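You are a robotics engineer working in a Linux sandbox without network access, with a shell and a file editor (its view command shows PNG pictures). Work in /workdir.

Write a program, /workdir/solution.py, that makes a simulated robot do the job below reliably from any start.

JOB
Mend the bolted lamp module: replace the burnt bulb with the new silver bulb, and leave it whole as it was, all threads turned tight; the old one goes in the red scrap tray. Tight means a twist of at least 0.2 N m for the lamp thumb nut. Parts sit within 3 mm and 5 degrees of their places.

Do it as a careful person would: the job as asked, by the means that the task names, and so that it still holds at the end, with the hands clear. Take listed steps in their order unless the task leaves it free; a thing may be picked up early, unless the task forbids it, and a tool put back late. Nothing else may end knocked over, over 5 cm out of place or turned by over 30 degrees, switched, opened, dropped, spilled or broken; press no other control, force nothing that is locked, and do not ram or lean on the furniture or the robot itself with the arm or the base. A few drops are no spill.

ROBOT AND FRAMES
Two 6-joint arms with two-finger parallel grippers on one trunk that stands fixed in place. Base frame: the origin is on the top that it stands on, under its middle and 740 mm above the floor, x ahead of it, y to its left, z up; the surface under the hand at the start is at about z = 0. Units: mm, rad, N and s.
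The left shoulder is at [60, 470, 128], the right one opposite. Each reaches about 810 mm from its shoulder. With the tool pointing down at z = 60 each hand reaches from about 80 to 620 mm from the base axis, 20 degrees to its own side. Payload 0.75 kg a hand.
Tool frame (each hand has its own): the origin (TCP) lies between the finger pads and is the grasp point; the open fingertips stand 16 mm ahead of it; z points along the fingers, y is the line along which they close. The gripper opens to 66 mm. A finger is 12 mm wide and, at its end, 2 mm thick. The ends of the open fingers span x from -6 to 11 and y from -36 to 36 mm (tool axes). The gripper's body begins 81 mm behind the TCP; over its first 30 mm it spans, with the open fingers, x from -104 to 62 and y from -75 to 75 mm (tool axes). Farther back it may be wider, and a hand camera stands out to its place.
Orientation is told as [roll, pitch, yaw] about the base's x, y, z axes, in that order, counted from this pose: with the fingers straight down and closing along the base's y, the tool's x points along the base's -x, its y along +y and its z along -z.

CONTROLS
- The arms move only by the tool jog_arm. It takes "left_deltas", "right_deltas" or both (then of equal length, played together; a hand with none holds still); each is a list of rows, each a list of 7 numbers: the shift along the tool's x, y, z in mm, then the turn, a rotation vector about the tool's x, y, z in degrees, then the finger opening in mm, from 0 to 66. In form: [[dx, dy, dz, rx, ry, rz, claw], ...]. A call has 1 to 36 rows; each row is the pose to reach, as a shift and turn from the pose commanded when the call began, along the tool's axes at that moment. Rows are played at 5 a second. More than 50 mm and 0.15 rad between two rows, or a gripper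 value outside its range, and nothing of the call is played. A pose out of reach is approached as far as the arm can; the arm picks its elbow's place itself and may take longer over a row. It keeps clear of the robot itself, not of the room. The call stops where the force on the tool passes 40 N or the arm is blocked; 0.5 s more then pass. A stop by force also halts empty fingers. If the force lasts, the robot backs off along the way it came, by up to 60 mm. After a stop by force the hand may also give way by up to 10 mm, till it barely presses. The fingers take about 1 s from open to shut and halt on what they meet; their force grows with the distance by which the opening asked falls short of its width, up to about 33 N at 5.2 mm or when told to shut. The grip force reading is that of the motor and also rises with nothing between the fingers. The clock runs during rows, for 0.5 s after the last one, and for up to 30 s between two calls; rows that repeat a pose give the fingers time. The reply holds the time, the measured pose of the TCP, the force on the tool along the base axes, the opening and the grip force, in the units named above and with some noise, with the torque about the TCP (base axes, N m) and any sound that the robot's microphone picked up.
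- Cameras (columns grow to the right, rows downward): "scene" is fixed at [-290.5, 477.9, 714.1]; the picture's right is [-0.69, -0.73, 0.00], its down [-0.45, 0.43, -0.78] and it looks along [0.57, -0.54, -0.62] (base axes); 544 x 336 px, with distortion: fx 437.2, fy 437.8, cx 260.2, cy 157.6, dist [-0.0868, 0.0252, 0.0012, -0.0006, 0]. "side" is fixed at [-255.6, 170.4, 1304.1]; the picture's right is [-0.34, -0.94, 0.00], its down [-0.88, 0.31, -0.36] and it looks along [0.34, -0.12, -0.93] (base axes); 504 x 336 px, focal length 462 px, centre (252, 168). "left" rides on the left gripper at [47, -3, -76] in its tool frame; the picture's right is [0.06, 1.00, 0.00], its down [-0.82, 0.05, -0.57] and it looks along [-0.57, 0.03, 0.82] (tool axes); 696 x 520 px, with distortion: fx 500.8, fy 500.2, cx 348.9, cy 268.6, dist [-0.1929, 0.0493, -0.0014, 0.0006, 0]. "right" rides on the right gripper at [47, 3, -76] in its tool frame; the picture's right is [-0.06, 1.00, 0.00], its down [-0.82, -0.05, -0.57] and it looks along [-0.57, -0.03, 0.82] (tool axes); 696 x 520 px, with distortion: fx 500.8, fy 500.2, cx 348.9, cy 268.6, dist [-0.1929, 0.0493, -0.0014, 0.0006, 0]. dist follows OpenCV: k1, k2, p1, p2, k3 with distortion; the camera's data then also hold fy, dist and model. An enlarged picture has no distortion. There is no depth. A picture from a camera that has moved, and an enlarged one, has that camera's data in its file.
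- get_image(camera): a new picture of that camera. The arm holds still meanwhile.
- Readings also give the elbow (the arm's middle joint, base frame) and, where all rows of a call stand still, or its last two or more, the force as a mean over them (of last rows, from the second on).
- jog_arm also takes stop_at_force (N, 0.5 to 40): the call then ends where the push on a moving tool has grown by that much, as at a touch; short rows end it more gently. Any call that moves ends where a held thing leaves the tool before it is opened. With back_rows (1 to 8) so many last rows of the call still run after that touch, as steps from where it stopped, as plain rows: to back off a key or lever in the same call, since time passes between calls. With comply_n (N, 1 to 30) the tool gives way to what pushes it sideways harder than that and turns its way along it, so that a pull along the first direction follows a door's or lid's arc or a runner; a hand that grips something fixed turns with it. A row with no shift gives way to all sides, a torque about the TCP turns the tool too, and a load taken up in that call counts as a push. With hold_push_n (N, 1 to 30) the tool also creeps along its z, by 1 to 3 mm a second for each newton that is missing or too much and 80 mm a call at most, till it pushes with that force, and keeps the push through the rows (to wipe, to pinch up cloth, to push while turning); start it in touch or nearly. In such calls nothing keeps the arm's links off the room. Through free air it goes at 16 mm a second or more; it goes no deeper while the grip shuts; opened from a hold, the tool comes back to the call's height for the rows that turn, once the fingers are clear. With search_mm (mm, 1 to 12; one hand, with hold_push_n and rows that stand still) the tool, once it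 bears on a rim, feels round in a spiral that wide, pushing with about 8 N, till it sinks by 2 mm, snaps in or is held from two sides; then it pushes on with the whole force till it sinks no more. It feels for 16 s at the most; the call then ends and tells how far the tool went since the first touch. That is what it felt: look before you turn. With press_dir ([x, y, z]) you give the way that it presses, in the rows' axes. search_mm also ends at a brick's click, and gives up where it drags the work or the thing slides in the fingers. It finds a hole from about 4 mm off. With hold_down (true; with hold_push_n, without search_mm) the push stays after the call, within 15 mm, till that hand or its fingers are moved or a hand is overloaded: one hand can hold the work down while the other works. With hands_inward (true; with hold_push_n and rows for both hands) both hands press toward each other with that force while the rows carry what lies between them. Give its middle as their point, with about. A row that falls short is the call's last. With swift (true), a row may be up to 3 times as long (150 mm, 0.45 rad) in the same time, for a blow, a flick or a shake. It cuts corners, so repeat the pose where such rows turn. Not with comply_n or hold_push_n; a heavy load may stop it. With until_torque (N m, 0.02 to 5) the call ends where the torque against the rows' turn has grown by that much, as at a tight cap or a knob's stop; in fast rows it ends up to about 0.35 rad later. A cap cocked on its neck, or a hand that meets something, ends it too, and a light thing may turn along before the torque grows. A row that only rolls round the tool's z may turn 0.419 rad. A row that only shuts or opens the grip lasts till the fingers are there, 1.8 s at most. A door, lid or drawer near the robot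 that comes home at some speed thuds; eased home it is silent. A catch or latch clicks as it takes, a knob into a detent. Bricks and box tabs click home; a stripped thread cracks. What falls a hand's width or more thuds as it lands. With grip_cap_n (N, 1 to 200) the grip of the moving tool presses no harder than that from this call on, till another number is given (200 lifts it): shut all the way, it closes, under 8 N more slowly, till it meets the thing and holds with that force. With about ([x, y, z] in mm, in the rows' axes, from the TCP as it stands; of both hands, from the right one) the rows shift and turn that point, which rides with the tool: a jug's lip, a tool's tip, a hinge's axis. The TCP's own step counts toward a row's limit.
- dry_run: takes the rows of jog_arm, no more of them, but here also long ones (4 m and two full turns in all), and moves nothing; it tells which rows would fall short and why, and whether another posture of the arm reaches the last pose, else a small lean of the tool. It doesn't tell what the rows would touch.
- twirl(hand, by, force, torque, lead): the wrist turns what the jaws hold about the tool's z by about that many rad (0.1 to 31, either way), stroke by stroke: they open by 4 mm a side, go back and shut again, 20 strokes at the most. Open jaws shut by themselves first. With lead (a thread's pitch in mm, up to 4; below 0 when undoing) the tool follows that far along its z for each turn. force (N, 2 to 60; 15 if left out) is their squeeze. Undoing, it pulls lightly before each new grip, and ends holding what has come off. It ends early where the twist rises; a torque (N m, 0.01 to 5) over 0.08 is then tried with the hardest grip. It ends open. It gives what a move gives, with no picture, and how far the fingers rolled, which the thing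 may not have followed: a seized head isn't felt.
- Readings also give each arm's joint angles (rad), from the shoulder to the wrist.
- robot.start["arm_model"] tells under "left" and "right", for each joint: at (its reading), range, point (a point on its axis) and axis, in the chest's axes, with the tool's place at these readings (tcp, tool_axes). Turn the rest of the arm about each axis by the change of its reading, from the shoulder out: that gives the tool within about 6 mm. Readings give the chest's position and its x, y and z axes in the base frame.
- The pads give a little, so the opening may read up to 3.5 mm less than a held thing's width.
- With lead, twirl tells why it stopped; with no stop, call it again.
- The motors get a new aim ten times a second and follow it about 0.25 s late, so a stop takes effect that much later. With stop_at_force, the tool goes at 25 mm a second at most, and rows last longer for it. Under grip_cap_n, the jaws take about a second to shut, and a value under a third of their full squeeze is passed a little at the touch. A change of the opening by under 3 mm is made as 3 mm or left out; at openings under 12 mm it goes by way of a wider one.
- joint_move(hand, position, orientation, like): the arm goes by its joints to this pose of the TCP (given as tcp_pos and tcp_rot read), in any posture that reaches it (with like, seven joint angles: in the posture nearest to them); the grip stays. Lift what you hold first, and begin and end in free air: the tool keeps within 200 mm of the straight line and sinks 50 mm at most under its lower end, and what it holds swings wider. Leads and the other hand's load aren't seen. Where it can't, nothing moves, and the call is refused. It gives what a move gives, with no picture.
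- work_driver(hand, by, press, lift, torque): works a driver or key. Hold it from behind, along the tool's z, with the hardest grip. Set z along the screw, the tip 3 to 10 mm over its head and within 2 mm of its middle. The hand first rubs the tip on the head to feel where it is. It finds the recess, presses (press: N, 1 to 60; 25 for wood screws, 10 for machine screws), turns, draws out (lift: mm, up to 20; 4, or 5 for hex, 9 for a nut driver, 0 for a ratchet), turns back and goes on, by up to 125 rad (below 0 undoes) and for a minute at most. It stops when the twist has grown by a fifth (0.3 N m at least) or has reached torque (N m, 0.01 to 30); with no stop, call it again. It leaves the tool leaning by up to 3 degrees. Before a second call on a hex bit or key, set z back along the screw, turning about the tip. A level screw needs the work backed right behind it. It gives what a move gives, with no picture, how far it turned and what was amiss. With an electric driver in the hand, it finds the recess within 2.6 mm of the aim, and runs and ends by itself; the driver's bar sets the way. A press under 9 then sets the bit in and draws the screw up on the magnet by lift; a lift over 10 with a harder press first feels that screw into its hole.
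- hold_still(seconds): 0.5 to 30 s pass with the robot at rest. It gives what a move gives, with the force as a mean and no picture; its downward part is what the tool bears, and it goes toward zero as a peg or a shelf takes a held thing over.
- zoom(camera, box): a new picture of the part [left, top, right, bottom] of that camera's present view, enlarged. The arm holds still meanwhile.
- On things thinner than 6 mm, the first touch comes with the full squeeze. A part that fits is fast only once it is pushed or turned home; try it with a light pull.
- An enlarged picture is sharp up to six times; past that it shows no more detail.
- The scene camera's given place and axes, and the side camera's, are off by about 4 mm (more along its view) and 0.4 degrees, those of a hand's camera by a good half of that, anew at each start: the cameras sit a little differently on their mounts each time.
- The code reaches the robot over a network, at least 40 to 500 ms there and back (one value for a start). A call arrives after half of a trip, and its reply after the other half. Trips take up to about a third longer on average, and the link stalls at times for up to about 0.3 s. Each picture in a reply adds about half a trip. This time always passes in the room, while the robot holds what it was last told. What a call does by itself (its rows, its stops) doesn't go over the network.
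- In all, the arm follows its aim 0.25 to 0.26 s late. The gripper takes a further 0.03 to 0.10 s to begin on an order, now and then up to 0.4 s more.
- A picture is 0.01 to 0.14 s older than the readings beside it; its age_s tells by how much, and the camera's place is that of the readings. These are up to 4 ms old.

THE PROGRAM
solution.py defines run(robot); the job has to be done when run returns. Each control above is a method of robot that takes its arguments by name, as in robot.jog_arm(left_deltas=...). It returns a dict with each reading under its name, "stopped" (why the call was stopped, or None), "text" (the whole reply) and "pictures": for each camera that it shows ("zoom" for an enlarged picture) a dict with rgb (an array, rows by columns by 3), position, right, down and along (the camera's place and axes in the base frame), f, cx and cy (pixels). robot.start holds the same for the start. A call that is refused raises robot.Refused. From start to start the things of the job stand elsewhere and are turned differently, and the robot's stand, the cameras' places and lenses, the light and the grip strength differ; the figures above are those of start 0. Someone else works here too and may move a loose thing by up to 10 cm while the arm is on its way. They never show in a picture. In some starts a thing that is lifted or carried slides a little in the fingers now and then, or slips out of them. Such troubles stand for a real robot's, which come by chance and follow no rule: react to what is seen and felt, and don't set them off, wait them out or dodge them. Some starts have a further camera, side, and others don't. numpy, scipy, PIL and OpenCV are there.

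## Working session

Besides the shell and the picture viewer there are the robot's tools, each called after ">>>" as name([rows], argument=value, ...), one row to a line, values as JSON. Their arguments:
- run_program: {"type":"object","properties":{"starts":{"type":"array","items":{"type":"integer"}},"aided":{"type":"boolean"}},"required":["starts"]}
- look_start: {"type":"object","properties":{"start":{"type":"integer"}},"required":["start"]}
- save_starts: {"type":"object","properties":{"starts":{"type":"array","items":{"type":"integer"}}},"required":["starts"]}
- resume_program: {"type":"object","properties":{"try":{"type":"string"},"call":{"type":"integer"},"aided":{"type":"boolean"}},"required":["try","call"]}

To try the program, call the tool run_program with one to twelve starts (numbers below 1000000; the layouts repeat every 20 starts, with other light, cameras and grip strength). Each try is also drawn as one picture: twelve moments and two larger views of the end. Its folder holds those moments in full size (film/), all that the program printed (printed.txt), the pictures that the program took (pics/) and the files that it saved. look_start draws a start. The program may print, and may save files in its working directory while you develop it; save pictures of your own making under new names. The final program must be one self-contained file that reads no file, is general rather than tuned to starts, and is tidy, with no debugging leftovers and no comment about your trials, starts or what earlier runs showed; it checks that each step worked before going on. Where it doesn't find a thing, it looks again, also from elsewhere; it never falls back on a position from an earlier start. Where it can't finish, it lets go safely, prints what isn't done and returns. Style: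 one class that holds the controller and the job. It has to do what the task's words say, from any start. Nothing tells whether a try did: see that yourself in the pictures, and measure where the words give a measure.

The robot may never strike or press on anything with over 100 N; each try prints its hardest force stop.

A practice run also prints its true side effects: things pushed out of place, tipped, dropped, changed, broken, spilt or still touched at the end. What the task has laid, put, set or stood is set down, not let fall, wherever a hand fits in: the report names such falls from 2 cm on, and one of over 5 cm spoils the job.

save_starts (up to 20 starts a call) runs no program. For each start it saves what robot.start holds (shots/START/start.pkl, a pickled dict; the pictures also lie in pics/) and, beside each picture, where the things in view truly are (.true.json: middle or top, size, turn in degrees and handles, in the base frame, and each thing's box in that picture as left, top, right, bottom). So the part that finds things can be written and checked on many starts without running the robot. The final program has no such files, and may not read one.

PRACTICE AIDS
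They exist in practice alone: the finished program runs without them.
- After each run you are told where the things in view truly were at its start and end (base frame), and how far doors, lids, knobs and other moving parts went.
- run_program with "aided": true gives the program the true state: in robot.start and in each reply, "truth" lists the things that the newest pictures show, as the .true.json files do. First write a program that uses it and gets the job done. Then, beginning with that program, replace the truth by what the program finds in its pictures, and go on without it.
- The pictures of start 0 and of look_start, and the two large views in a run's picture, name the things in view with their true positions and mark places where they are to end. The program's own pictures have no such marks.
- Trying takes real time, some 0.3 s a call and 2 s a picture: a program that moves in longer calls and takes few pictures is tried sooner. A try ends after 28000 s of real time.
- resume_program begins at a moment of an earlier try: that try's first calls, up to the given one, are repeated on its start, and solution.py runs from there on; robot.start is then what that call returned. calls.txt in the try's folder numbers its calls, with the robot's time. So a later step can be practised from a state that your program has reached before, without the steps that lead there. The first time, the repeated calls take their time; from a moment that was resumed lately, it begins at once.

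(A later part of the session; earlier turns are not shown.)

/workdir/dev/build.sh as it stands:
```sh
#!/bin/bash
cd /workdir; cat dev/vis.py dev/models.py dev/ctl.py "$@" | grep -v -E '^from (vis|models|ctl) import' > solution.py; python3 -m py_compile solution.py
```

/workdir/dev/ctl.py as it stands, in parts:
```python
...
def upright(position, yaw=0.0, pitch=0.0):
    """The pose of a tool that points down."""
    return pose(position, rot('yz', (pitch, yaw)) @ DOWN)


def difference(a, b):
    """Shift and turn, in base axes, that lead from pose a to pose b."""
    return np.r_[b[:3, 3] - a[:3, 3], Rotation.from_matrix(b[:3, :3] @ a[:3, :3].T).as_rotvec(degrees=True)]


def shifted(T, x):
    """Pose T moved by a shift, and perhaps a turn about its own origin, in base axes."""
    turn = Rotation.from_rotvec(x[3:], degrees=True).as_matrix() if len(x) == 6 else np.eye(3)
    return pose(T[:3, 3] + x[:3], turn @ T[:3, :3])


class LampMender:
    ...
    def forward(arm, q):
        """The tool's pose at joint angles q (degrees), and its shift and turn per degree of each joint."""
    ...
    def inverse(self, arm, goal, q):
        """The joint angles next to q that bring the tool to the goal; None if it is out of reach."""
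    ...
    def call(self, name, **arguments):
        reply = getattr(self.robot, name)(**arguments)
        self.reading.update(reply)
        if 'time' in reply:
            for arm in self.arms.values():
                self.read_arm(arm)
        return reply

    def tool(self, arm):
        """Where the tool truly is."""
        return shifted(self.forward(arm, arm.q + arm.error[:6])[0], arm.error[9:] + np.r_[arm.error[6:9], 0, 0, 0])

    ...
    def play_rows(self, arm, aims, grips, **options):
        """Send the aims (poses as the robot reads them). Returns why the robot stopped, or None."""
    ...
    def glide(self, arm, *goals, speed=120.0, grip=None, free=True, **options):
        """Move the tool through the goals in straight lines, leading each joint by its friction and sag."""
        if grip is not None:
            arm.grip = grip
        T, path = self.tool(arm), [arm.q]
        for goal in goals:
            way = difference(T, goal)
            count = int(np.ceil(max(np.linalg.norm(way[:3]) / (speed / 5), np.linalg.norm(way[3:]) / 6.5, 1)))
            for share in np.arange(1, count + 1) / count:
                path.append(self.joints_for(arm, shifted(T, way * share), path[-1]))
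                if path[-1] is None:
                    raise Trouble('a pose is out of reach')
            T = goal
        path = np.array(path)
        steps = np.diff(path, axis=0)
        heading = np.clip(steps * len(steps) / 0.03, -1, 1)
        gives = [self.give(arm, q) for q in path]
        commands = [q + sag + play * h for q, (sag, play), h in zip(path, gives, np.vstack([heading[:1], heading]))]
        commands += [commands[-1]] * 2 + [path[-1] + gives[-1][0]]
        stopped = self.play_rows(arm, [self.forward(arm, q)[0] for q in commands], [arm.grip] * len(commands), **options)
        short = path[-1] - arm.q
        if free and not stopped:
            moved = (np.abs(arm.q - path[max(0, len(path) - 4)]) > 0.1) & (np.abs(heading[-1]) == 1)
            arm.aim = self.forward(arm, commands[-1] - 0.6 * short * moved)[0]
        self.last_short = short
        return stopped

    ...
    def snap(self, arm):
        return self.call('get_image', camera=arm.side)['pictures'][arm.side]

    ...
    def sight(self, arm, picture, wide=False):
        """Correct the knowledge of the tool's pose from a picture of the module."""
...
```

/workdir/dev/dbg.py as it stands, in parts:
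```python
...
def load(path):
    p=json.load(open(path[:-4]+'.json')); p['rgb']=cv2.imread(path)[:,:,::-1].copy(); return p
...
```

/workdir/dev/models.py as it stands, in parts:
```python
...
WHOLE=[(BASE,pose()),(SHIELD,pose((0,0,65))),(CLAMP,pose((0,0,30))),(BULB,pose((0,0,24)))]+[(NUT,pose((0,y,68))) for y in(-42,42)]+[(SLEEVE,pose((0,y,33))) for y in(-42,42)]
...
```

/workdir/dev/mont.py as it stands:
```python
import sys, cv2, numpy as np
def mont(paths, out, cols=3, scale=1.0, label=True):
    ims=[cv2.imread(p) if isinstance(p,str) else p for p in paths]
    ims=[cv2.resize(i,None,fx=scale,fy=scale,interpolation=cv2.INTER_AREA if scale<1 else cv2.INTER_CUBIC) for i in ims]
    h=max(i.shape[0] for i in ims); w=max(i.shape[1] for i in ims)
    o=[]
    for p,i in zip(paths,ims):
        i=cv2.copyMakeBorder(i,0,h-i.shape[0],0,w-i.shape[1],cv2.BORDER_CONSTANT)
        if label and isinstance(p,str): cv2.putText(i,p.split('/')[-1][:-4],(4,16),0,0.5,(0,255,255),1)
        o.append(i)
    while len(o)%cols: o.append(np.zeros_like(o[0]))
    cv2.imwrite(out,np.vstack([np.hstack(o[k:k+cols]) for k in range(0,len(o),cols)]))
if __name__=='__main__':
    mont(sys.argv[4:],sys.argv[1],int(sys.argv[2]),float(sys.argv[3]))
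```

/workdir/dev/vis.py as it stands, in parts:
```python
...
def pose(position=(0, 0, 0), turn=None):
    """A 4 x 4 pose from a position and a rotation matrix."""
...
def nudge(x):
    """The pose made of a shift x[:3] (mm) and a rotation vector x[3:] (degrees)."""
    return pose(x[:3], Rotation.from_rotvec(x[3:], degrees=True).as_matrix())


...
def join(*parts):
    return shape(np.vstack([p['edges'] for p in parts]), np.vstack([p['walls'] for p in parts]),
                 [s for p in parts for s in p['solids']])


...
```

>>> run_program(starts=[0], aided=true)

```text
start 0: the program ran to its end; ended at 124 s after 68 calls; force stops 0; side effects: none; picture: runs/006_start0/film.png
truly, at the start (base frame, mm): new silver bulb middle [193.0, 210.0, 28.0], turned -50.0 degrees; bulb clamp middle [250.0, 50.0, 39.0], turned -90.0 degrees; heat shield middle [250.0, 50.0, 72.0], turned -90.0 degrees; spacer sleeve middle [250.0, 92.0, 49.0], turned -90.0 degrees; spacer sleeve middle [250.0, 8.0, 49.0], turned -90.0 degrees; lamp thumb nut middle [250.0, 92.0, 79.0], turned -90.0 degrees; lamp thumb nut middle [250.0, 8.0, 79.0], turned -90.0 degrees; burnt bulb middle [250.0, 50.0, 52.0], turned -90.0 degrees; red scrap tray top [270.0, -240.0, 4.0], turned -90.0 degrees; lamp module leaflet middle [522.0, 135.0, 133.0], turned -89.0 degrees; red scrap tray middle [270.0, -240.0, 18.0], turned -90.0 degrees
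truly, at the end (base frame, mm): new silver bulb middle [193.0, 210.0, 28.0], turned -50.0 degrees; bulb clamp middle [250.0, 50.0, 39.0], turned -90.0 degrees; heat shield middle [250.0, 50.0, 72.0], turned -90.0 degrees; spacer sleeve middle [250.0, 92.0, 49.0], turned -90.0 degrees; lamp thumb nut middle [250.0, 92.0, 79.0], turned -90.0 degrees; lamp thumb nut middle [250.0, 8.0, 79.0], turned -90.0 degrees; burnt bulb middle [250.0, 50.0, 52.0], turned -90.0 degrees; red scrap tray top [270.0, -240.0, 4.0], turned -90.0 degrees; red scrap tray middle [270.0, -240.0, 18.0], turned -90.0 degrees; lamp module leaflet middle [522.0, 135.0, 133.0], turned -89.0 degrees
] miss [-0.42 -1.86  2.17 -0.2  -0.06 -0.02] q [ 2.51  0.71 -8.49  0.63  4.16  1.98]
9 2 want [-0.42 -1.86  2.17] miss [ 0.58  0.86 -1.13  0.11  0.11  0.02] q [-2.53  0.8   2.67  0.9  -0.97 -2.45]
  sight 0.66 994 [-0.01 -0.09 -0.04  0.01  0.05  0.05]
10 0 want [ 2.02  0.68 -5.25] miss [-0.1  -0.44  1.58 -0.07 -0.17 -0.05] q [ 1.65 -1.91 -2.71 -2.23  2.03  1.34]
10 1 want [-0.1  -0.44  1.58] miss [-0.6   0.29 -1.13  0.11  0.04 -0.04] q [ 1.06  0.5   3.14 -0.22 -1.68  0.38]
10 2 want [-0.6   0.29 -1.13] miss [ 0.63 -0.69  1.47 -0.14 -0.   -0.01] q [-1.1   0.17 -5.34  1.    2.92 -1.47]
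11 0 want [2.2  2.29 5.  ] miss [-1.1   1.37 -3.71  0.55  0.05  0.01] q [ 2.5   3.07  8.17 -3.59 -2.37  3.51]
11 1 want [-1.1   1.37 -3.71] miss [ 1.5  -1.08  1.41 -0.42 -0.05 -0.05] q [-3.26 -0.51 -4.14  2.57 -2.46 -4.82]
11 2 want [ 1.5  -1.08  1.41] miss [-1.17  1.11 -1.42  0.37  0.05  0.08] q [ 2.27  0.12  4.65 -2.12  1.3   4.16]
0 miss [ 0.44 -0.8   0.58 -0.13  0.21  0.22] q [-2.18  2.13 -5.14  4.3   2.26  1.01]
1 miss [-0.05 -0.18  0.37 -0.11 -0.2  -0.14] q [ 1.35 -2.4   2.08 -2.51 -3.43 -0.48]
2 miss [-0.63 -0.64  0.57  0.05  0.12  0.06] q [ 1.22  1.52 -4.23  1.55  4.07  2.04]
3 miss [ 0.75  0.2  -0.02  0.07 -0.22 -0.09] q [ 0.08 -0.1   0.11 -4.22 -0.84 -0.3 ]
4 miss [-1.06  1.    0.46 -0.18  0.16  0.02] q [-0.68 -6.13  7.15  3.95 -2.87 -0.99]
5 miss [ 0.84 -0.86 -0.48  0.11 -0.2  -0.08] q [ 1.    4.09 -4.39 -4.22  0.37  0.7 ]
6 miss [-0.17 -0.57  0.06 -0.17  0.1  -0.05] q [-0.39  0.08 -0.36  2.83 -1.69 -1.74]
7 miss [ 0.15 -1.18 -0.22 -0.05  0.03 -0.09] q [ 0.5   3.37 -4.22  0.84  0.24 -1.26]
8 miss [ 0.3   0.97 -0.55  0.01  0.09  0.06] q [-2.3  -1.74  4.3   1.37 -1.84 -1.51]
9 miss [ 0.11  0.26  0.56  0.06 -0.01 -0.08] q [-0.24 -0.6  -1.07 -0.6   2.46 -1.42]
0 miss [-0.48 -0.03 -0.52 -0.05  0.03  0.14] q [ 0.61 -0.79  2.85  0.91 -2.66  3.  ]
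1 miss [ 0.58 -0.62  0.07 -0.04 -0.06  0.21] q [-0.3   1.94 -3.02 -0.6  -0.02  3.43]
2 miss [-0.36 -0.02 -1.26  0.23  0.18 -0.15] q [ 0.26  3.58 -0.89  1.15  2.27 -2.62]
3 miss [ 0.62  0.45 -0.49  0.16 -0.15  0.16] q [-0.08  0.78  0.53 -3.68  0.03  3.49]
4 miss [ 0.05 -0.72 -0.03  0.05  0.07 -0.09] q [ 0.27  3.13 -4.43  0.78  2.7  -1.53]
5 miss [ 0.69  0.37  1.38 -0.11 -0.14  0.01] q [-1.2  -3.02 -0.35 -1.43  0.53 -0.73]
6 miss [-0.68  0.15 -0.81  0.01  0.29  0.09] q [-0.81  0.77  1.64  4.57 -0.08 -0.43]
7 miss [ 0.22  0.06  0.19  0.16 -0.2   0.17] q [ 1.49  0.62 -1.57 -4.45  1.96  5.68]
miss [ 0.    0.38 -0.58  0.27 -0.11  0.18]
```

```bash
cd /workdir; cat $(ls -d runs/* | tail -1)/printed.txt | sed 's/  */ /g' | head -48
```

```text
left mount [-1.98 0.61 2.11 0.43 -0.15 0.09] 0.9194567429251129
right mount [-3.69 1.3 3.54 -0.32 -0.1 0.07] 0.9264976969246143
 sight 0.64 1420 [-0.62 3.73 2.47 -0.59 1.25 -3.64]
miss [-1.74 -1.25 1.32 -0.2 0.07 -0.15] [ 0.23 -0.05 -0.18 0.12 0.08 0.09]
 sight 0.59 1396 [ 0.15 -0.32 -0.25 0.06 0.2 0.03]
miss [ 0.28 0.78 -1.59 0.14 0.23 0.16] [-0.1 -0. 0.29 0.1 -0.11 0.06]
 sight 0.59 1393 [ 0.16 0.26 0.94 -0.41 -0.07 -0.18]
miss [-0.25 0.24 0.68 -0.12 -0.12 -0.3 ] [ 0.08 -0.06 0.02 -0.11 0.03 -0.11]
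 sight 0.65 946 [-0.22 -0.46 -0.44 0.31 0.13 -0.01]
[-0.11 -0.44 0.06 1.47 0.33 -3.78 4.04 3.33 -0.58 -0.12 -0.26 -0.2 0.14 0.07 -0.03]
0 0 want [ 0.03 3.39 -3.17] miss [-0.12 0.45 0.9 0.07 -0.03 0.19] q [ 0.2 -1.95 -0.32 -0.97 2.88 3.87]
0 1 want [-0.12 0.45 0.9 ] miss [ 0.54 0.03 -1.59 0.15 0.03 -0.31] q [-0.87 3.67 0.15 -0.69 -1.35 -6.15]
0 2 want [ 0.54 0.03 -1.59] miss [ 0.6 -0.27 -0.44 -0.07 0.06 0.18] q [-1.68 1.62 -0.84 1.48 -1.41 1.08]
 sight 0.64 917 [-0.16 0.14 -0.01 0.07 -0.02 0.05]
1 0 want [ 3.37 -4.23 2.91] miss [ 1.45 0.03 -0.37 -0.07 -0.13 0.18] q [-2.42 0.78 0.08 -1.54 -3.19 1.04]
1 1 want [ 1.45 0.03 -0.37] miss [ 0.66 0.57 0.99 -0.05 -0.04 -0.03] q [-1.91 -2.26 -0.1 -0.2 1.29 -2.39]
1 2 want [0.66 0.57 0.99] miss [-0.03 -0.03 0.01 0.01 0.08 0.05] q [-0.45 0.47 -0.73 1.21 0.97 0.18]
2 0 want [-0.76 0.56 1.52] miss [ 0.6 -0.07 -0.01 -0.05 -0.04 0.03] q [-1.09 0.27 -0.37 -0.27 -1.11 -0.43]
2 1 want [ 0.6 -0.07 -0.01] miss [ 0.3 0.43 -0.06 0.11 0.04 0.03] q [-1.01 0.51 -0.55 -0.17 2.03 -0.39]
2 2 want [ 0.3 0.43 -0.06] miss [ 0.47 -0.45 -0.27 -0.17 -0.06 0.03] q [-0.72 0.22 0.61 0.42 -3.91 -0.32]
3 0 want [-4.33 1.62 -0.41] miss [ 1.54 0.8 1.36 -0.06 -0.04 0.03] q [-4.09 -2.28 -1.42 -0.15 2.29 -3.52]
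3 1 want [1.54 0.8 1.36] miss [-0.57 0.33 -0.82 0.02 -0.02 0.06] q [ 1.08 -0.95 4.18 -0.48 -3.09 2.22]
3 2 want [-0.57 0.33 -0.82] miss [ 0.23 -1.15 1.1 0.04 -0.01 0.06] q [ 0.85 2.97 -8.13 -0.37 5.62 2. ]
 sight 0.61 1000 [-0.08 -0.23 -0.29 0.01 -0.06 0.01]
4 0 want [ 2.12 -0.73 -1.46] miss [-0.74 1.65 -1.08 0.18 0.13 0.05] q [-0.48 -2.5 7.35 0.68 -1.18 0.12]
4 1 want [-0.74 1.65 -1.08] miss [ 0.7 -0.84 0.89 -0.03 -0.18 0.16] q [ 0.6 1.34 -5.06 -2.69 1.8 4.07]
4 2 want [ 0.7 -0.84 0.89] miss [ 0.37 -0.31 -1.01 -0.08 0.12 0.15] q [-1.67 1.98 0.57 2.62 -3.02 0.28]
5 0 want [ 1.11 -4.24 0.19] miss [-0.09 0.11 -1.02 -0.04 -0.05 0.16] q [ 0.24 -0.3 3.89 -0.43 -4.67 3.06]
5 1 want [-0.09 0.11 -1.02] miss [-0.08 -0.06 -0.77 -0.05 -0. 0.17] q [ 0.08 0.18 2.4 0.32 -3.4 2.9 ]
5 2 want [-0.08 -0.06 -0.77] miss [ 0.18 -0.57 0.97 -0.03 -0.01 -0.04] q [ 0.12 0.71 -4.4 0.15 3.19 -0.62]
6 0 want [-1.32 0.2 5.14] miss [-0.45 0.57 0.06 -0.08 -0.09 -0.04] q [ 0.76 -3.66 5.09 -0.88 -3.44 0.25]
6 1 want [-0.45 0.57 0.06] miss [-0.36 -0.4 0.55 0.18 0.12 -0.04] q [ 0.85 2.53 -5.62 0.66 6.74 0.05]
6 2 want [-0.36 -0.4 0.55] miss [ 0.08 0.33 -1.42 0.16 0.01 -0.02] q [-0.02 1.91 2.07 -1.1 -1.48 -0.04]
 sight 0.65 984 [ 0.06 -0.03 -0.07 0.06 0.13 -0.05]
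7 0 want [0.49 1.7 1.4 ] miss [-0.15 -0.62 0.35 -0. -0.01 0.02] q [ 1.02 1.18 -2.94 -0.13 1.6 1.39]
7 1 want [-0.15 -0.62 0.35] miss [ 0.03 -0.18 -0.37 0.01 -0.02 0.04] q [ 0.32 0.79 0.14 -0.4 -1.03 1.1 ]
7 2 want [ 0.03 -0.18 -0.37] miss [-0.17 -0.32 0.4 -0.09 0.02 0.11] q [ 0.21 -0.49 -0.67 1.06 -0.16 1.83]
8 0 want [ 3.91 1.12 -4.88] miss [-0.17 -0.36 -0.92 0.06 -0.03 0.11] q [ 1.2 1.92 0.31 -1.08 -1.63 3.36]
8 1 want [-0.17 -0.36 -0.92] miss [-0.09 -0.2 0.92 -0.13 0.03 0.11] q [-0.29 -1.6 -0.86 1.52 0.53 1.19]
8 2 want [-0.09 -0.2 0.92] miss [-0.57 1.23 -1.39 0.12 0.12 -0.29] q [-0.54 -1.47 6.91 0.97 -2.73 -5.76]
9 0 want [-4.68 -2.15 3.75] miss [ 1.21 0.48 -0.41 0.02 -0.05 0.04] q [-2.66 0.42 0.74 -0.94 -1.43 -1.78]
9 1 want [ 1.21 0.48 -0.41] miss [-0.42 -1.86 2.17 -0.2 -0.06 -0.02] q [ 2.51 0.71 -8.49 0.63 4.16 1.98]
9 2 want [-0.42 -1.86 2.17] miss [ 0.58 0.86 -1.13 0.11 0.11 0.02] q [-2.53 0.8 2.67 0.9 -0.97 -2.45]
 sight 0.66 994 [-0.01 -0.09 -0.04 0.01 0.05 0.05]
10 0 want [ 2.02 0.68 -5.25] miss [-0.1 -0.44 1.58 -0.07 -0.17 -0.05] q [ 1.65 -1.91 -2.71 -2.23 2.03 1.34]
10 1 want [-0.1 -0.44 1.58] miss [-0.6 0.29 -1.13 0.11 0.04 -0.04] q [ 1.06 0.5 3.14 -0.22 -1.68 0.38]
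10 2 want [-0.6 0.29 -1.13] miss [ 0.63 -0.69 1.47 -0.14 -0. -0.01] q [-1.1 0.17 -5.34 1. 2.92 -1.47]
11 0 want [2.2 2.29 5. ] miss [-1.1 1.37 -3.71 0.55 0.05 0.01] q [ 2.5 3.07 8.17 -3.59 -2.37 3.51]
```

```bash
cd /workdir; cat > dev/e5.py <<'EOF'
import pickle
def run(robot):
    m=LampMender(robot); L,R=m.arms['left'],m.arms['right']
    m.glide(L,upright((250,92,150)))
    q0=m.inverse(L,L.aim,L.q); log=[]
    def step(dq,tag,rows=1):
        m.play_rows(L,[m.forward(L,q0+dq)[0]]*rows,[66]*rows); log.append((tag,m.reading['time'],dq*17.453,(L.q-q0)*17.453,m.reading['left_joint angles']))
    u=np.array([.5,2,1,.5,.5,.5])/17.453
    for k in list(range(0,20))+list(range(20,-20,-1))+list(range(-20,21)): step(u*k,'stair')
    rng=np.random.default_rng(0)
    for k in range(100): step(u*rng.uniform(-16,16,6),'rnd',2)
    for j in range(6):
        for k in range(16): step(u*np.eye(6)[j]*rng.uniform(-18,18),'one',2)
    pickle.dump(log,open('log.pkl','wb'))
EOF
dev/build.sh dev/e5.py; cat > dev/an7.py <<'EOF'
import pickle,sys,numpy as np,cv2
log=pickle.load(open(sys.argv[1],'rb'))
C=np.array([l[2] for l in log]);Q=np.array([l[3] for l in log])
im=np.full((6*230,1900,3),255,np.uint8)
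for j in range(6):
    c=C[:,j];q=Q[:,j]-(Q[:,j]-C[:,j])[:101].mean(); s=105/abs(c).max()
    for k in range(len(c)):
        x=int(20+k*6.2); cv2.circle(im,(x,int(j*230+115-c[k]*s)),2,(255,0,0),-1); cv2.circle(im,(x,int(j*230+115-q[k]*s)),2,(0,0,255),-1)
    cv2.putText(im,'j%d full %.0f mrad'%(j,abs(c).max()),(5,j*230+220),0,.6,(0,0,0)); cv2.line(im,(0,j*230),(1900,j*230),(0,0,0))
cv2.imwrite('view/a.png',im)
EOF
```

```text
(no output)
```

>>> run_program(starts=[0], aided=true)

```text
start 0: the program ran to its end; ended at 293 s after 298 calls; force stops 0; side effects: none; picture: runs/007_start0/film.png
truly, at the start (base frame, mm): new silver bulb middle [193.0, 210.0, 28.0], turned -50.0 degrees; bulb clamp middle [250.0, 50.0, 39.0], turned -90.0 degrees; heat shield middle [250.0, 50.0, 72.0], turned -90.0 degrees; spacer sleeve middle [250.0, 92.0, 49.0], turned -90.0 degrees; spacer sleeve middle [250.0, 8.0, 49.0], turned -90.0 degrees; lamp thumb nut middle [250.0, 92.0, 79.0], turned -90.0 degrees; lamp thumb nut middle [250.0, 8.0, 79.0], turned -90.0 degrees; burnt bulb middle [250.0, 50.0, 52.0], turned -90.0 degrees; red scrap tray top [270.0, -240.0, 4.0], turned -90.0 degrees; lamp module leaflet middle [522.0, 135.0, 133.0], turned -89.0 degrees; red scrap tray middle [270.0, -240.0, 18.0], turned -90.0 degrees
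truly, at the end (base frame, mm): new silver bulb middle [193.0, 210.0, 28.0], turned -50.0 degrees; bulb clamp middle [250.0, 50.0, 39.0], turned -90.0 degrees; heat shield middle [250.0, 50.0, 72.0], turned -90.0 degrees; spacer sleeve middle [250.0, 92.0, 49.0], turned -90.0 degrees; spacer sleeve middle [250.0, 8.0, 49.0], turned -90.0 degrees; lamp thumb nut middle [250.0, 92.0, 79.0], turned -90.0 degrees; lamp thumb nut middle [250.0, 8.0, 79.0], turned -90.0 degrees; burnt bulb middle [250.0, 50.0, 52.0], turned -90.0 degrees; red scrap tray top [270.0, -240.0, 4.0], turned -90.0 degrees; lamp module leaflet middle [522.0, 135.0, 133.0], turned -89.0 degrees; red scrap tray middle [270.0, -240.0, 18.0], turned -90.0 degrees
left mount [-1.98090562  0.6149421   2.11263225  0.43394209 -0.15486183  0.09064236] 0.9194567429251129
right mount [-3.69185585  1.2971477   3.53730072 -0.32438121 -0.09770683  0.07495597] 0.9264976969246143
```

```bash
cd /workdir; python3 dev/an7.py $(ls -d runs/* | tail -1)/log.pkl
```

```text
(no output)
```

View /workdir/view/a.png

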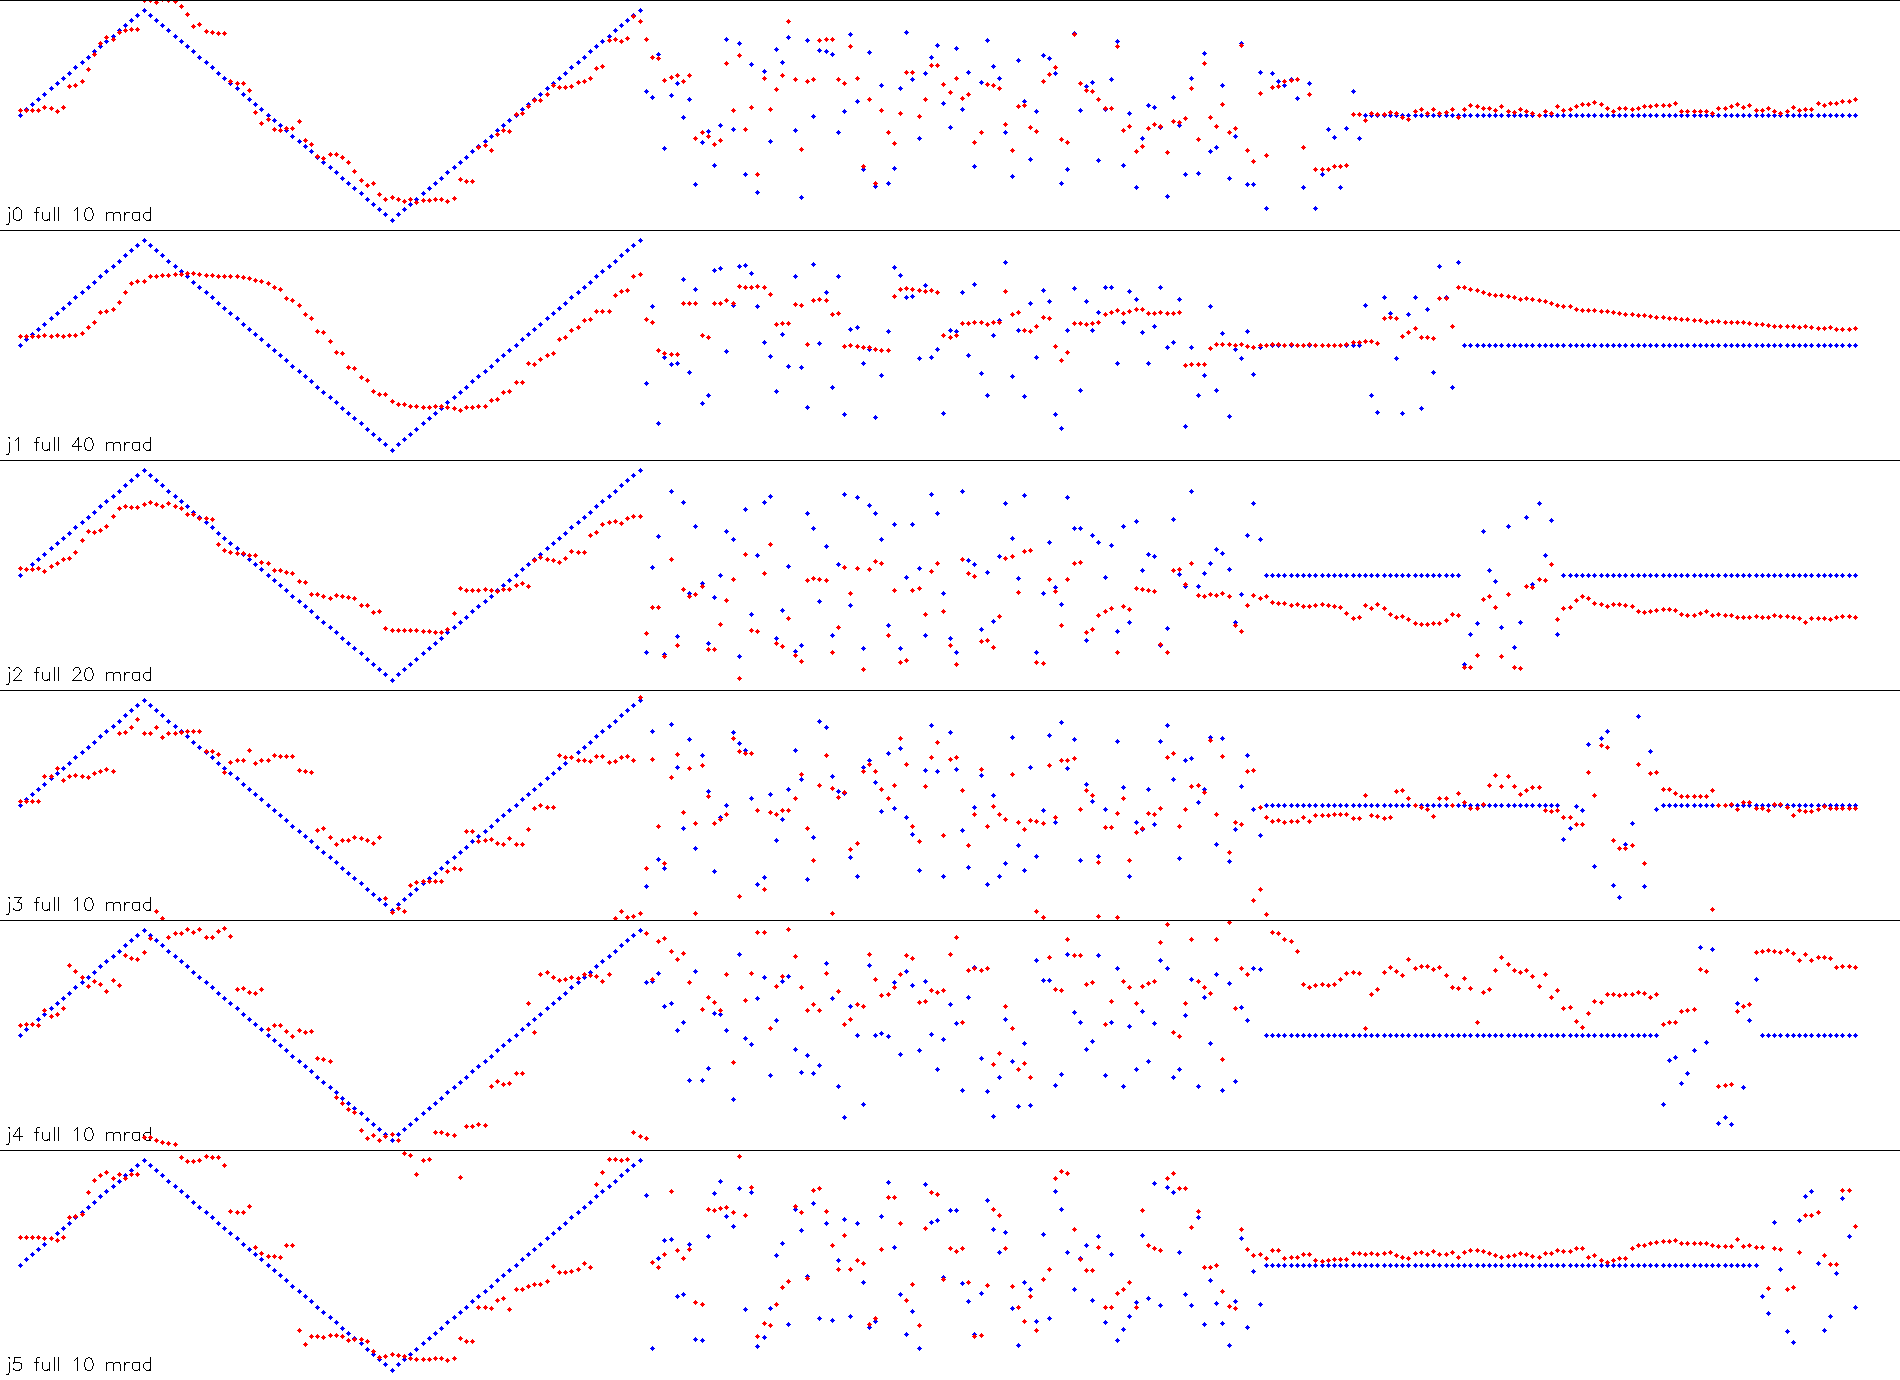

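```bash
cd /workdir; sed -i 's/commands\[-1\] - 0.6 \* short \* moved/commands[-1] - 0.4 * short * moved/' dev/ctl.py
cat > dev/devlib.py <<'EOF'
import pickle
np.set_printoptions(precision=2, suppress=True, linewidth=200)
def brief(r):
    return ' | '.join(l for l in r['text'].split('\n') if not l.startswith(('right_','chest','left_elbow','right joints')))
def truth(m,cam='left',names=None):
    r=m.call('get_image',camera=cam)
    for t in r.get('truth',[]):
        if names is None or any(n in t['name'] for n in names): print('    true',t['name'],t.get('centre'),t.get('yaw'),t.get('tilt'))
    return r['pictures'][cam]
def settle(m,arm,g,tol=0.6,n=4,**kw):
    for i in range(n):
        m.glide(arm,g,**kw); d=difference(m.tool(arm),g)
        if np.hypot(*d[:2])<tol and abs(d[2])<1.5: break
    print('settle',i,d)
def jaws(m,arm,g,rows=5,**kw):
    arm.grip=g; m.play_rows(arm,[arm.aim]*rows,[g]*rows,**kw); print('jaws',g,arm.gap,m.reading[arm.side+'_grasp_force'])
EOF
cat > dev/e6.py <<'EOF'
def run(robot):
    m=LampMender(robot); L,R=m.arms['left'],m.arms['right']
    c=[t for t in robot.start['truth'] if t['name']=='heat shield'][0]['centre']
    m.module=pose((c[0],c[1],0)); m.built=WHOLE
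    m.glide(R,upright((250,-330,250)))
    at=lambda x,y,z,yaw=0,pitch=0: upright((c[0]+x,c[1]+y,z),yaw,pitch)
    m.glide(L,at(-30,0,190)); m.sight(L,m.snap(L),True)
    for g in (at(-20,30,150,-40),at(-20,-20,150,40),at(0,42,125)):
        m.glide(L,g); m.sight(L,m.snap(L))
    settle(m,L,at(0,42,93),speed=50,grip=42); m.sight(L,m.snap(L))
    jaws(m,L,0); print(difference(m.tool(L),at(0,42,93))); m.sight(L,truth(m,names=['nut']))
    for by in (-3,-12,-25,-25,-25):
        r=m.call('twirl',hand='left',by=by,force=30,lead=-1.0); print(brief(r))
        print(difference(m.tool(L),at(0,42,93))); truth(m,names=['nut'])
        if L.gap<28: break
EOF
dev/build.sh dev/devlib.py dev/e6.py
```

```text
(no output)
```

>>> run_program(starts=[0], aided=true)

```text
start 0: the program ran to its end; ended at 385 s after 23 calls; force stops 0; side effects: none; picture: runs/008_start0/film.png
truly, at the start (base frame, mm): new silver bulb middle [193.0, 210.0, 28.0], turned -50.0 degrees; bulb clamp middle [250.0, 50.0, 39.0], turned -90.0 degrees; heat shield middle [250.0, 50.0, 72.0], turned -90.0 degrees; spacer sleeve middle [250.0, 92.0, 49.0], turned -90.0 degrees; spacer sleeve middle [250.0, 8.0, 49.0], turned -90.0 degrees; lamp thumb nut middle [250.0, 92.0, 79.0], turned -90.0 degrees; lamp thumb nut middle [250.0, 8.0, 79.0], turned -90.0 degrees; burnt bulb middle [250.0, 50.0, 52.0], turned -90.0 degrees; red scrap tray top [270.0, -240.0, 4.0], turned -90.0 degrees; lamp module leaflet middle [522.0, 135.0, 133.0], turned -89.0 degrees; red scrap tray middle [270.0, -240.0, 18.0], turned -90.0 degrees
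truly, at the end (base frame, mm): new silver bulb middle [193.0, 210.0, 28.0], turned -50.0 degrees; bulb clamp middle [250.0, 50.0, 39.0], turned -90.0 degrees; heat shield middle [250.0, 50.0, 73.0], turned -90.0 degrees; spacer sleeve middle [250.0, 92.0, 49.0], turned -90.0 degrees; lamp thumb nut middle [250.0, 92.0, 82.0], turned -152.0 degrees; lamp thumb nut middle [250.0, 8.0, 79.0], turned -89.0 degrees; burnt bulb middle [250.0, 50.0, 52.0], turned -90.0 degrees; red scrap tray top [270.0, -240.0, 4.0], turned -90.0 degrees; red scrap tray middle [270.0, -240.0, 18.0], turned -90.0 degrees; lamp module leaflet middle [522.0, 135.0, 133.0], turned -89.0 degrees
t_finger_gap: 66.0 | left_grasp_force: 0.0 | left_joint angles: [1.115, 0.298, 0.0, 1.623, -0.019, 1.227, 1.035] | stopped: the force on the tool changed by as much as was asked; the commanded pose is now the measured one | fingers rolled: -1.117 | strokes: 2
[-0.26  0.11 -3.94 -0.26 -0.53  8.09]
    true lamp thumb nut [250.0, 92.0, 79.0] -26.0 0
    true lamp thumb nut [250.0, 8.0, 79.0] -90.0 0
time: 167.5 | left_tcp_pos: [250.9, 91.1, 95.4] | left_tcp_rot: [0.021, -0.026, 1.491] | left_contact_force: [-1.0, 1.2, -0.3] | left_mean force: [-0.9, 1.28, -0.6] | left_ft_torque: [-0.06, -0.1, 0.0] | left_finger_gap: 65.6 | left_grasp_force: 0.0 | left_joint angles: [1.101, 0.311, 0.0, 1.6, 0.005, 1.264, 2.59] | fingers rolled: -5.794 | strokes: 7
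[ -0.8   -1.53  -4.93  -2.52  -1.25 -82.19]
    true lamp thumb nut [250.0, 92.0, 80.0] -59.0 0
    true lamp thumb nut [250.0, 8.0, 79.0] -89.0 0
time: 249.8 | left_tcp_pos: [250.9, 89.7, 95.7] | left_tcp_rot: [0.04, -0.014, 1.513] | left_contact_force: [-0.7, 1.0, -0.3] | left_mean force: [-0.54, 1.03, -0.5] | left_ft_torque: [-0.06, -0.15, -0.03] | left_finger_gap: 66.0 | left_grasp_force: 0.0 | left_joint angles: [1.093, 0.314, 0.0, 1.595, 0.028, 1.265, 2.597] | fingers rolled: -4.992 | strokes: 5
[ -0.77  -0.04  -5.32  -2.79  -2.61 -83.45]
    true lamp thumb nut [250.0, 92.0, 81.0] -149.0 0
    true lamp thumb nut [250.0, 8.0, 79.0] -89.0 0
time: 327.0 | left_tcp_pos: [251.1, 88.2, 87.4] | left_tcp_rot: [0.056, -0.031, 1.993] | left_contact_force: [-0.2, 0.6, 0.7] | left_mean force: [-0.44, 0.61, 0.05] | left_ft_torque: [-0.02, -0.08, 0.01] | left_finger_gap: 66.0 | left_grasp_force: 0.0 | left_joint angles: [1.08, 0.328, 0.0, 1.604, 0.058, 1.244, 3.054] | fingers rolled: -5.428 | strokes: 4
[  -1.11    1.46    2.83   -4.46   -3.7  -110.93]
    true lamp thumb nut [250.0, 92.0, 82.0] 162.0 0
    true lamp thumb nut [250.0, 8.0, 79.0] -89.0 0
time: 384.2 | left_tcp_pos: [255.7, 87.8, 107.0] | left_tcp_rot: [0.086, -0.021, 1.691] | left_contact_force: [0.4, -1.5, -0.5] | left_ft_torque: [-0.02, -0.09, 0.02] | left_finger_gap: 65.6 | left_grasp_force: 0.1 | left_joint angles: [1.065, 0.325, 0.0, 1.541, 0.073, 1.328, 2.737] | stopped: the force on the tool changed by as much as was asked; the commanded pose is now the measured one | fingers rolled: -0.908 | strokes: 2
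[ -5.47   1.83 -16.92  -4.96  -4.89 -93.53]
    true lamp thumb nut [250.0, 92.0, 82.0] -152.0 0
    true lamp thumb nut [250.0, 8.0, 79.0] -89.0 0
```

```bash
cd /workdir; R=$(ls -d runs/* | tail -1); cat $R/printed.txt | sed 's/  */ /g' | head -20; tail -15 $R/calls.txt; python3 dev/mont.py view/a.png 3 0.8 $(ls $R/pics/*_left.png | tail -6)
```

```text
left mount [-1.98 0.61 2.11 0.43 -0.15 0.09] 0.9194567429251129
right mount [-3.69 1.3 3.54 -0.32 -0.1 0.07] 0.9264976969246143
 sight 0.65 1418 [-0.89 3.86 2.54 -0.61 1.15 -3.67]
 sight 0.59 1401 [ 0.3 -0.37 -0.24 0.02 0.29 0.1 ]
 sight 0.58 1407 [ 0.59 0.4 0.85 -0.36 0.07 -0.2 ]
 sight 0.65 947 [-0.16 -0.72 -0.36 0.27 0.07 0.06]
settle 0 [-0.21 -0.21 -0.51 0.09 -0. -0.2 ]
 sight 0.55 808 [-0.19 -0.06 -0.22 0.11 0.12 -0.05]
jaws 0 24.8 33.1
[-0.05 -0.04 -0.44 0.05 -0.07 -0.15]
 true lamp thumb nut [250.0, 92.0, 79.0] -90.0 0
 true lamp thumb nut [250.0, 8.0, 79.0] -90.0 0
 sight 0.56 774 [-0.05 -0.03 -0.08 0.05 -0.07 -0.05]
time: 71.8 | left_tcp_pos: [250.6, 89.5, 94.9] | left_tcp_rot: [0.016, -0.012, -0.085] | left_contact_force: [-3.9, 7.3, -3.9] | left_ft_torque: [-0.36, -0.07, 0.04] | left_finger_gap: 66.0 | left_grasp_force: 0.0 | left_joint angles: [1.115, 0.298, 0.0, 1.623, -0.019, 1.227, 1.035] | stopped: the force on the tool changed by as much as was asked; the commanded pose is now the measured one | fingers rolled: -1.117 | strokes: 2
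[-0.26 0.11 -3.94 -0.26 -0.53 8.09]
 true lamp thumb nut [250.0, 92.0, 79.0] -26.0 0
 true lamp thumb nut [250.0, 8.0, 79.0] -90.0 0
time: 167.5 | left_tcp_pos: [250.9, 91.1, 95.4] | left_tcp_rot: [0.021, -0.026, 1.491] | left_contact_force: [-1.0, 1.2, -0.3] | left_mean force: [-0.9, 1.28, -0.6] | left_ft_torque: [-0.06, -0.1, 0.0] | left_finger_gap: 65.6 | left_grasp_force: 0.0 | left_joint angles: [1.101, 0.311, 0.0, 1.6, 0.005, 1.264, 2.59] | fingers rolled: -5.794 | strokes: 7
[ -0.8 -1.53 -4.93 -2.52 -1.25 -82.19]
 true lamp thumb nut [250.0, 92.0, 80.0] -59.0 0
9 18.7 s get_image
10 21.3 s jog_arm
11 21.4 s get_image
12 24.0 s jog_arm
13 24.1 s get_image
14 71.8 s twirl
15 71.9 s get_image
16 167.5 s twirl
17 167.6 s get_image
18 249.8 s twirl
19 250.0 s get_image
20 327.0 s twirl
21 327.1 s get_image
22 384.2 s twirl
23 384.4 s get_image
```

View /workdir/view/a.png

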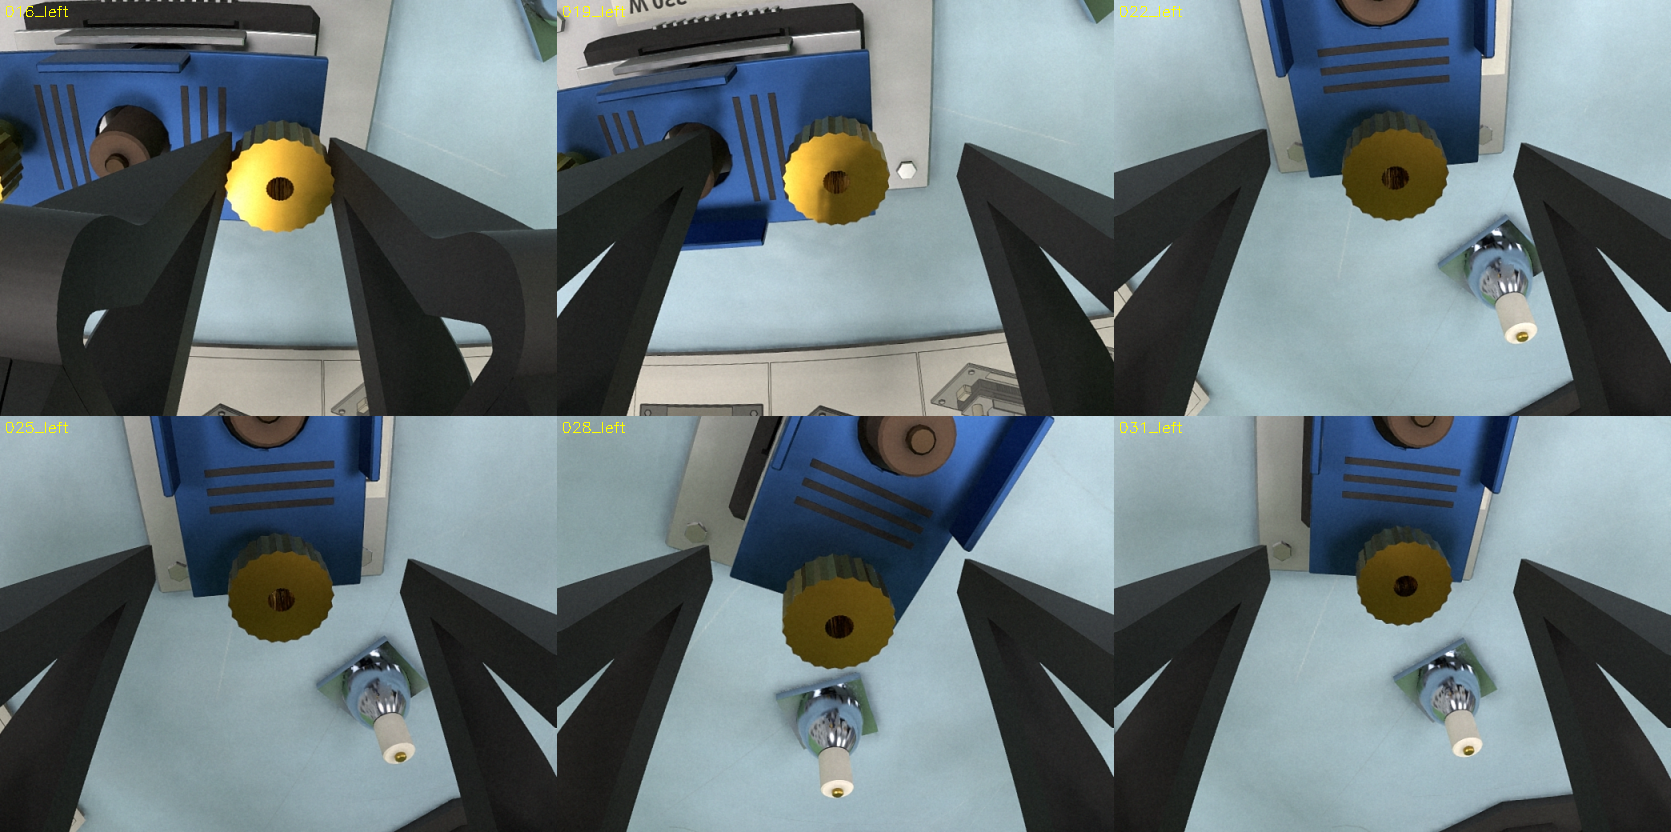

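```bash
cd /workdir; cat >> dev/devlib.py <<'EOF'
_call=LampMender.call
def counted(self,name,**a):
    self.ncalls=getattr(self,'ncalls',0)+1
    return _call(self,name,**a)
LampMender.call=counted
def ck(m,name):
    st={k:v for k,v in m.__dict__.items() if k!='robot'}; st['reading']={k:v for k,v in m.reading.items() if k!='pictures'}
    pickle.dump(st,open(f'ck_{name}.pkl','wb')); print('== checkpoint',name,'call',m.ncalls,'t',m.reading['time'])
def resume(robot,path):
    m=LampMender.__new__(LampMender); m.__dict__.update(pickle.load(open(path,'rb'))); m.robot=robot; return m
def roll(m,arm,segs,**kw):
    aims=[];grips=[];a=0
    for deg,g,step in segs:
        n=max(1,int(np.ceil(abs(deg)/step)))
        for k in range(1,n+1): aims.append(arm.aim@nudge([0,0,0,0,0,a+deg*k/n])); grips.append(g)
        a+=deg
    arm.grip=grips[-1]
    return m.play_rows(arm,aims,grips,**kw)
EOF
cat > dev/e7.py <<'EOF'
def run(robot):
    m=LampMender(robot); L,R=m.arms['left'],m.arms['right']
    c=[t for t in robot.start['truth'] if t['name']=='heat shield'][0]['centre']
    m.module=pose((c[0],c[1],0)); m.built=list(WHOLE)
    m.glide(R,upright((250,-330,250)))
    at=lambda x,y,z,yaw=0,pitch=0: upright((c[0]+x,c[1]+y,z),yaw,pitch)
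    m.glide(L,at(-30,0,190)); m.sight(L,m.snap(L),True)
    for g in (at(-20,30,150,-40),at(-20,-20,150,40),at(0,42,125)):
        m.glide(L,g); m.sight(L,m.snap(L))
    ck(m,'cal')
    z=93
    m.glide(L,at(0,42,125,-100),grip=38)
    print(robot.dry_run(left_deltas=[[0,0,30,0,0,-k*30,38] for k in range(12)])['text']); m.ncalls+=1
    for k in range(30):
        settle(m,L,at(0,42,z,-100),tol=1,speed=50,grip=38)
        t0=m.reading['time']
        roll(m,L,[(0,18,1),(-180,18,23)]); 
        T=m.tool(L); print(k,'dt',m.reading['time']-t0,'gap',L.gap,m.reading['left_grasp_force'],m.reading['left_ft_torque'],difference(at(0,42,z,80),T))
        z+=.5
        if k>=4:
            m.glide(L,shifted(T,np.array([0,0,6.])),speed=30,free=False); rise=m.tool(L)[2,3]-T[2,3]; print('  rise',rise,m.reading['left_contact_force'])
            if k%2==0 or rise>4: truth(m,names=['nut'])
            if rise>4: break
            L.aim=shifted(L.aim,np.array([0,0,-6.]))@np.eye(4); aim=L.aim; L.aim=shifted(L.aim,np.array([0,0,6.])); m.play_rows(L,[aim],[18])
        roll(m,L,[(0,38,1),(180,38,23)])
    ck(m,'off')
    m.glide(L,shifted(m.tool(L),np.array([0,0,25.])),speed=30); truth(m,names=['nut'])
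    m.glide(L,at(-20,42,130,0)); truth(m,names=['nut'])
EOF
dev/build.sh dev/devlib.py dev/e7.py
```

```text
(no output)
```

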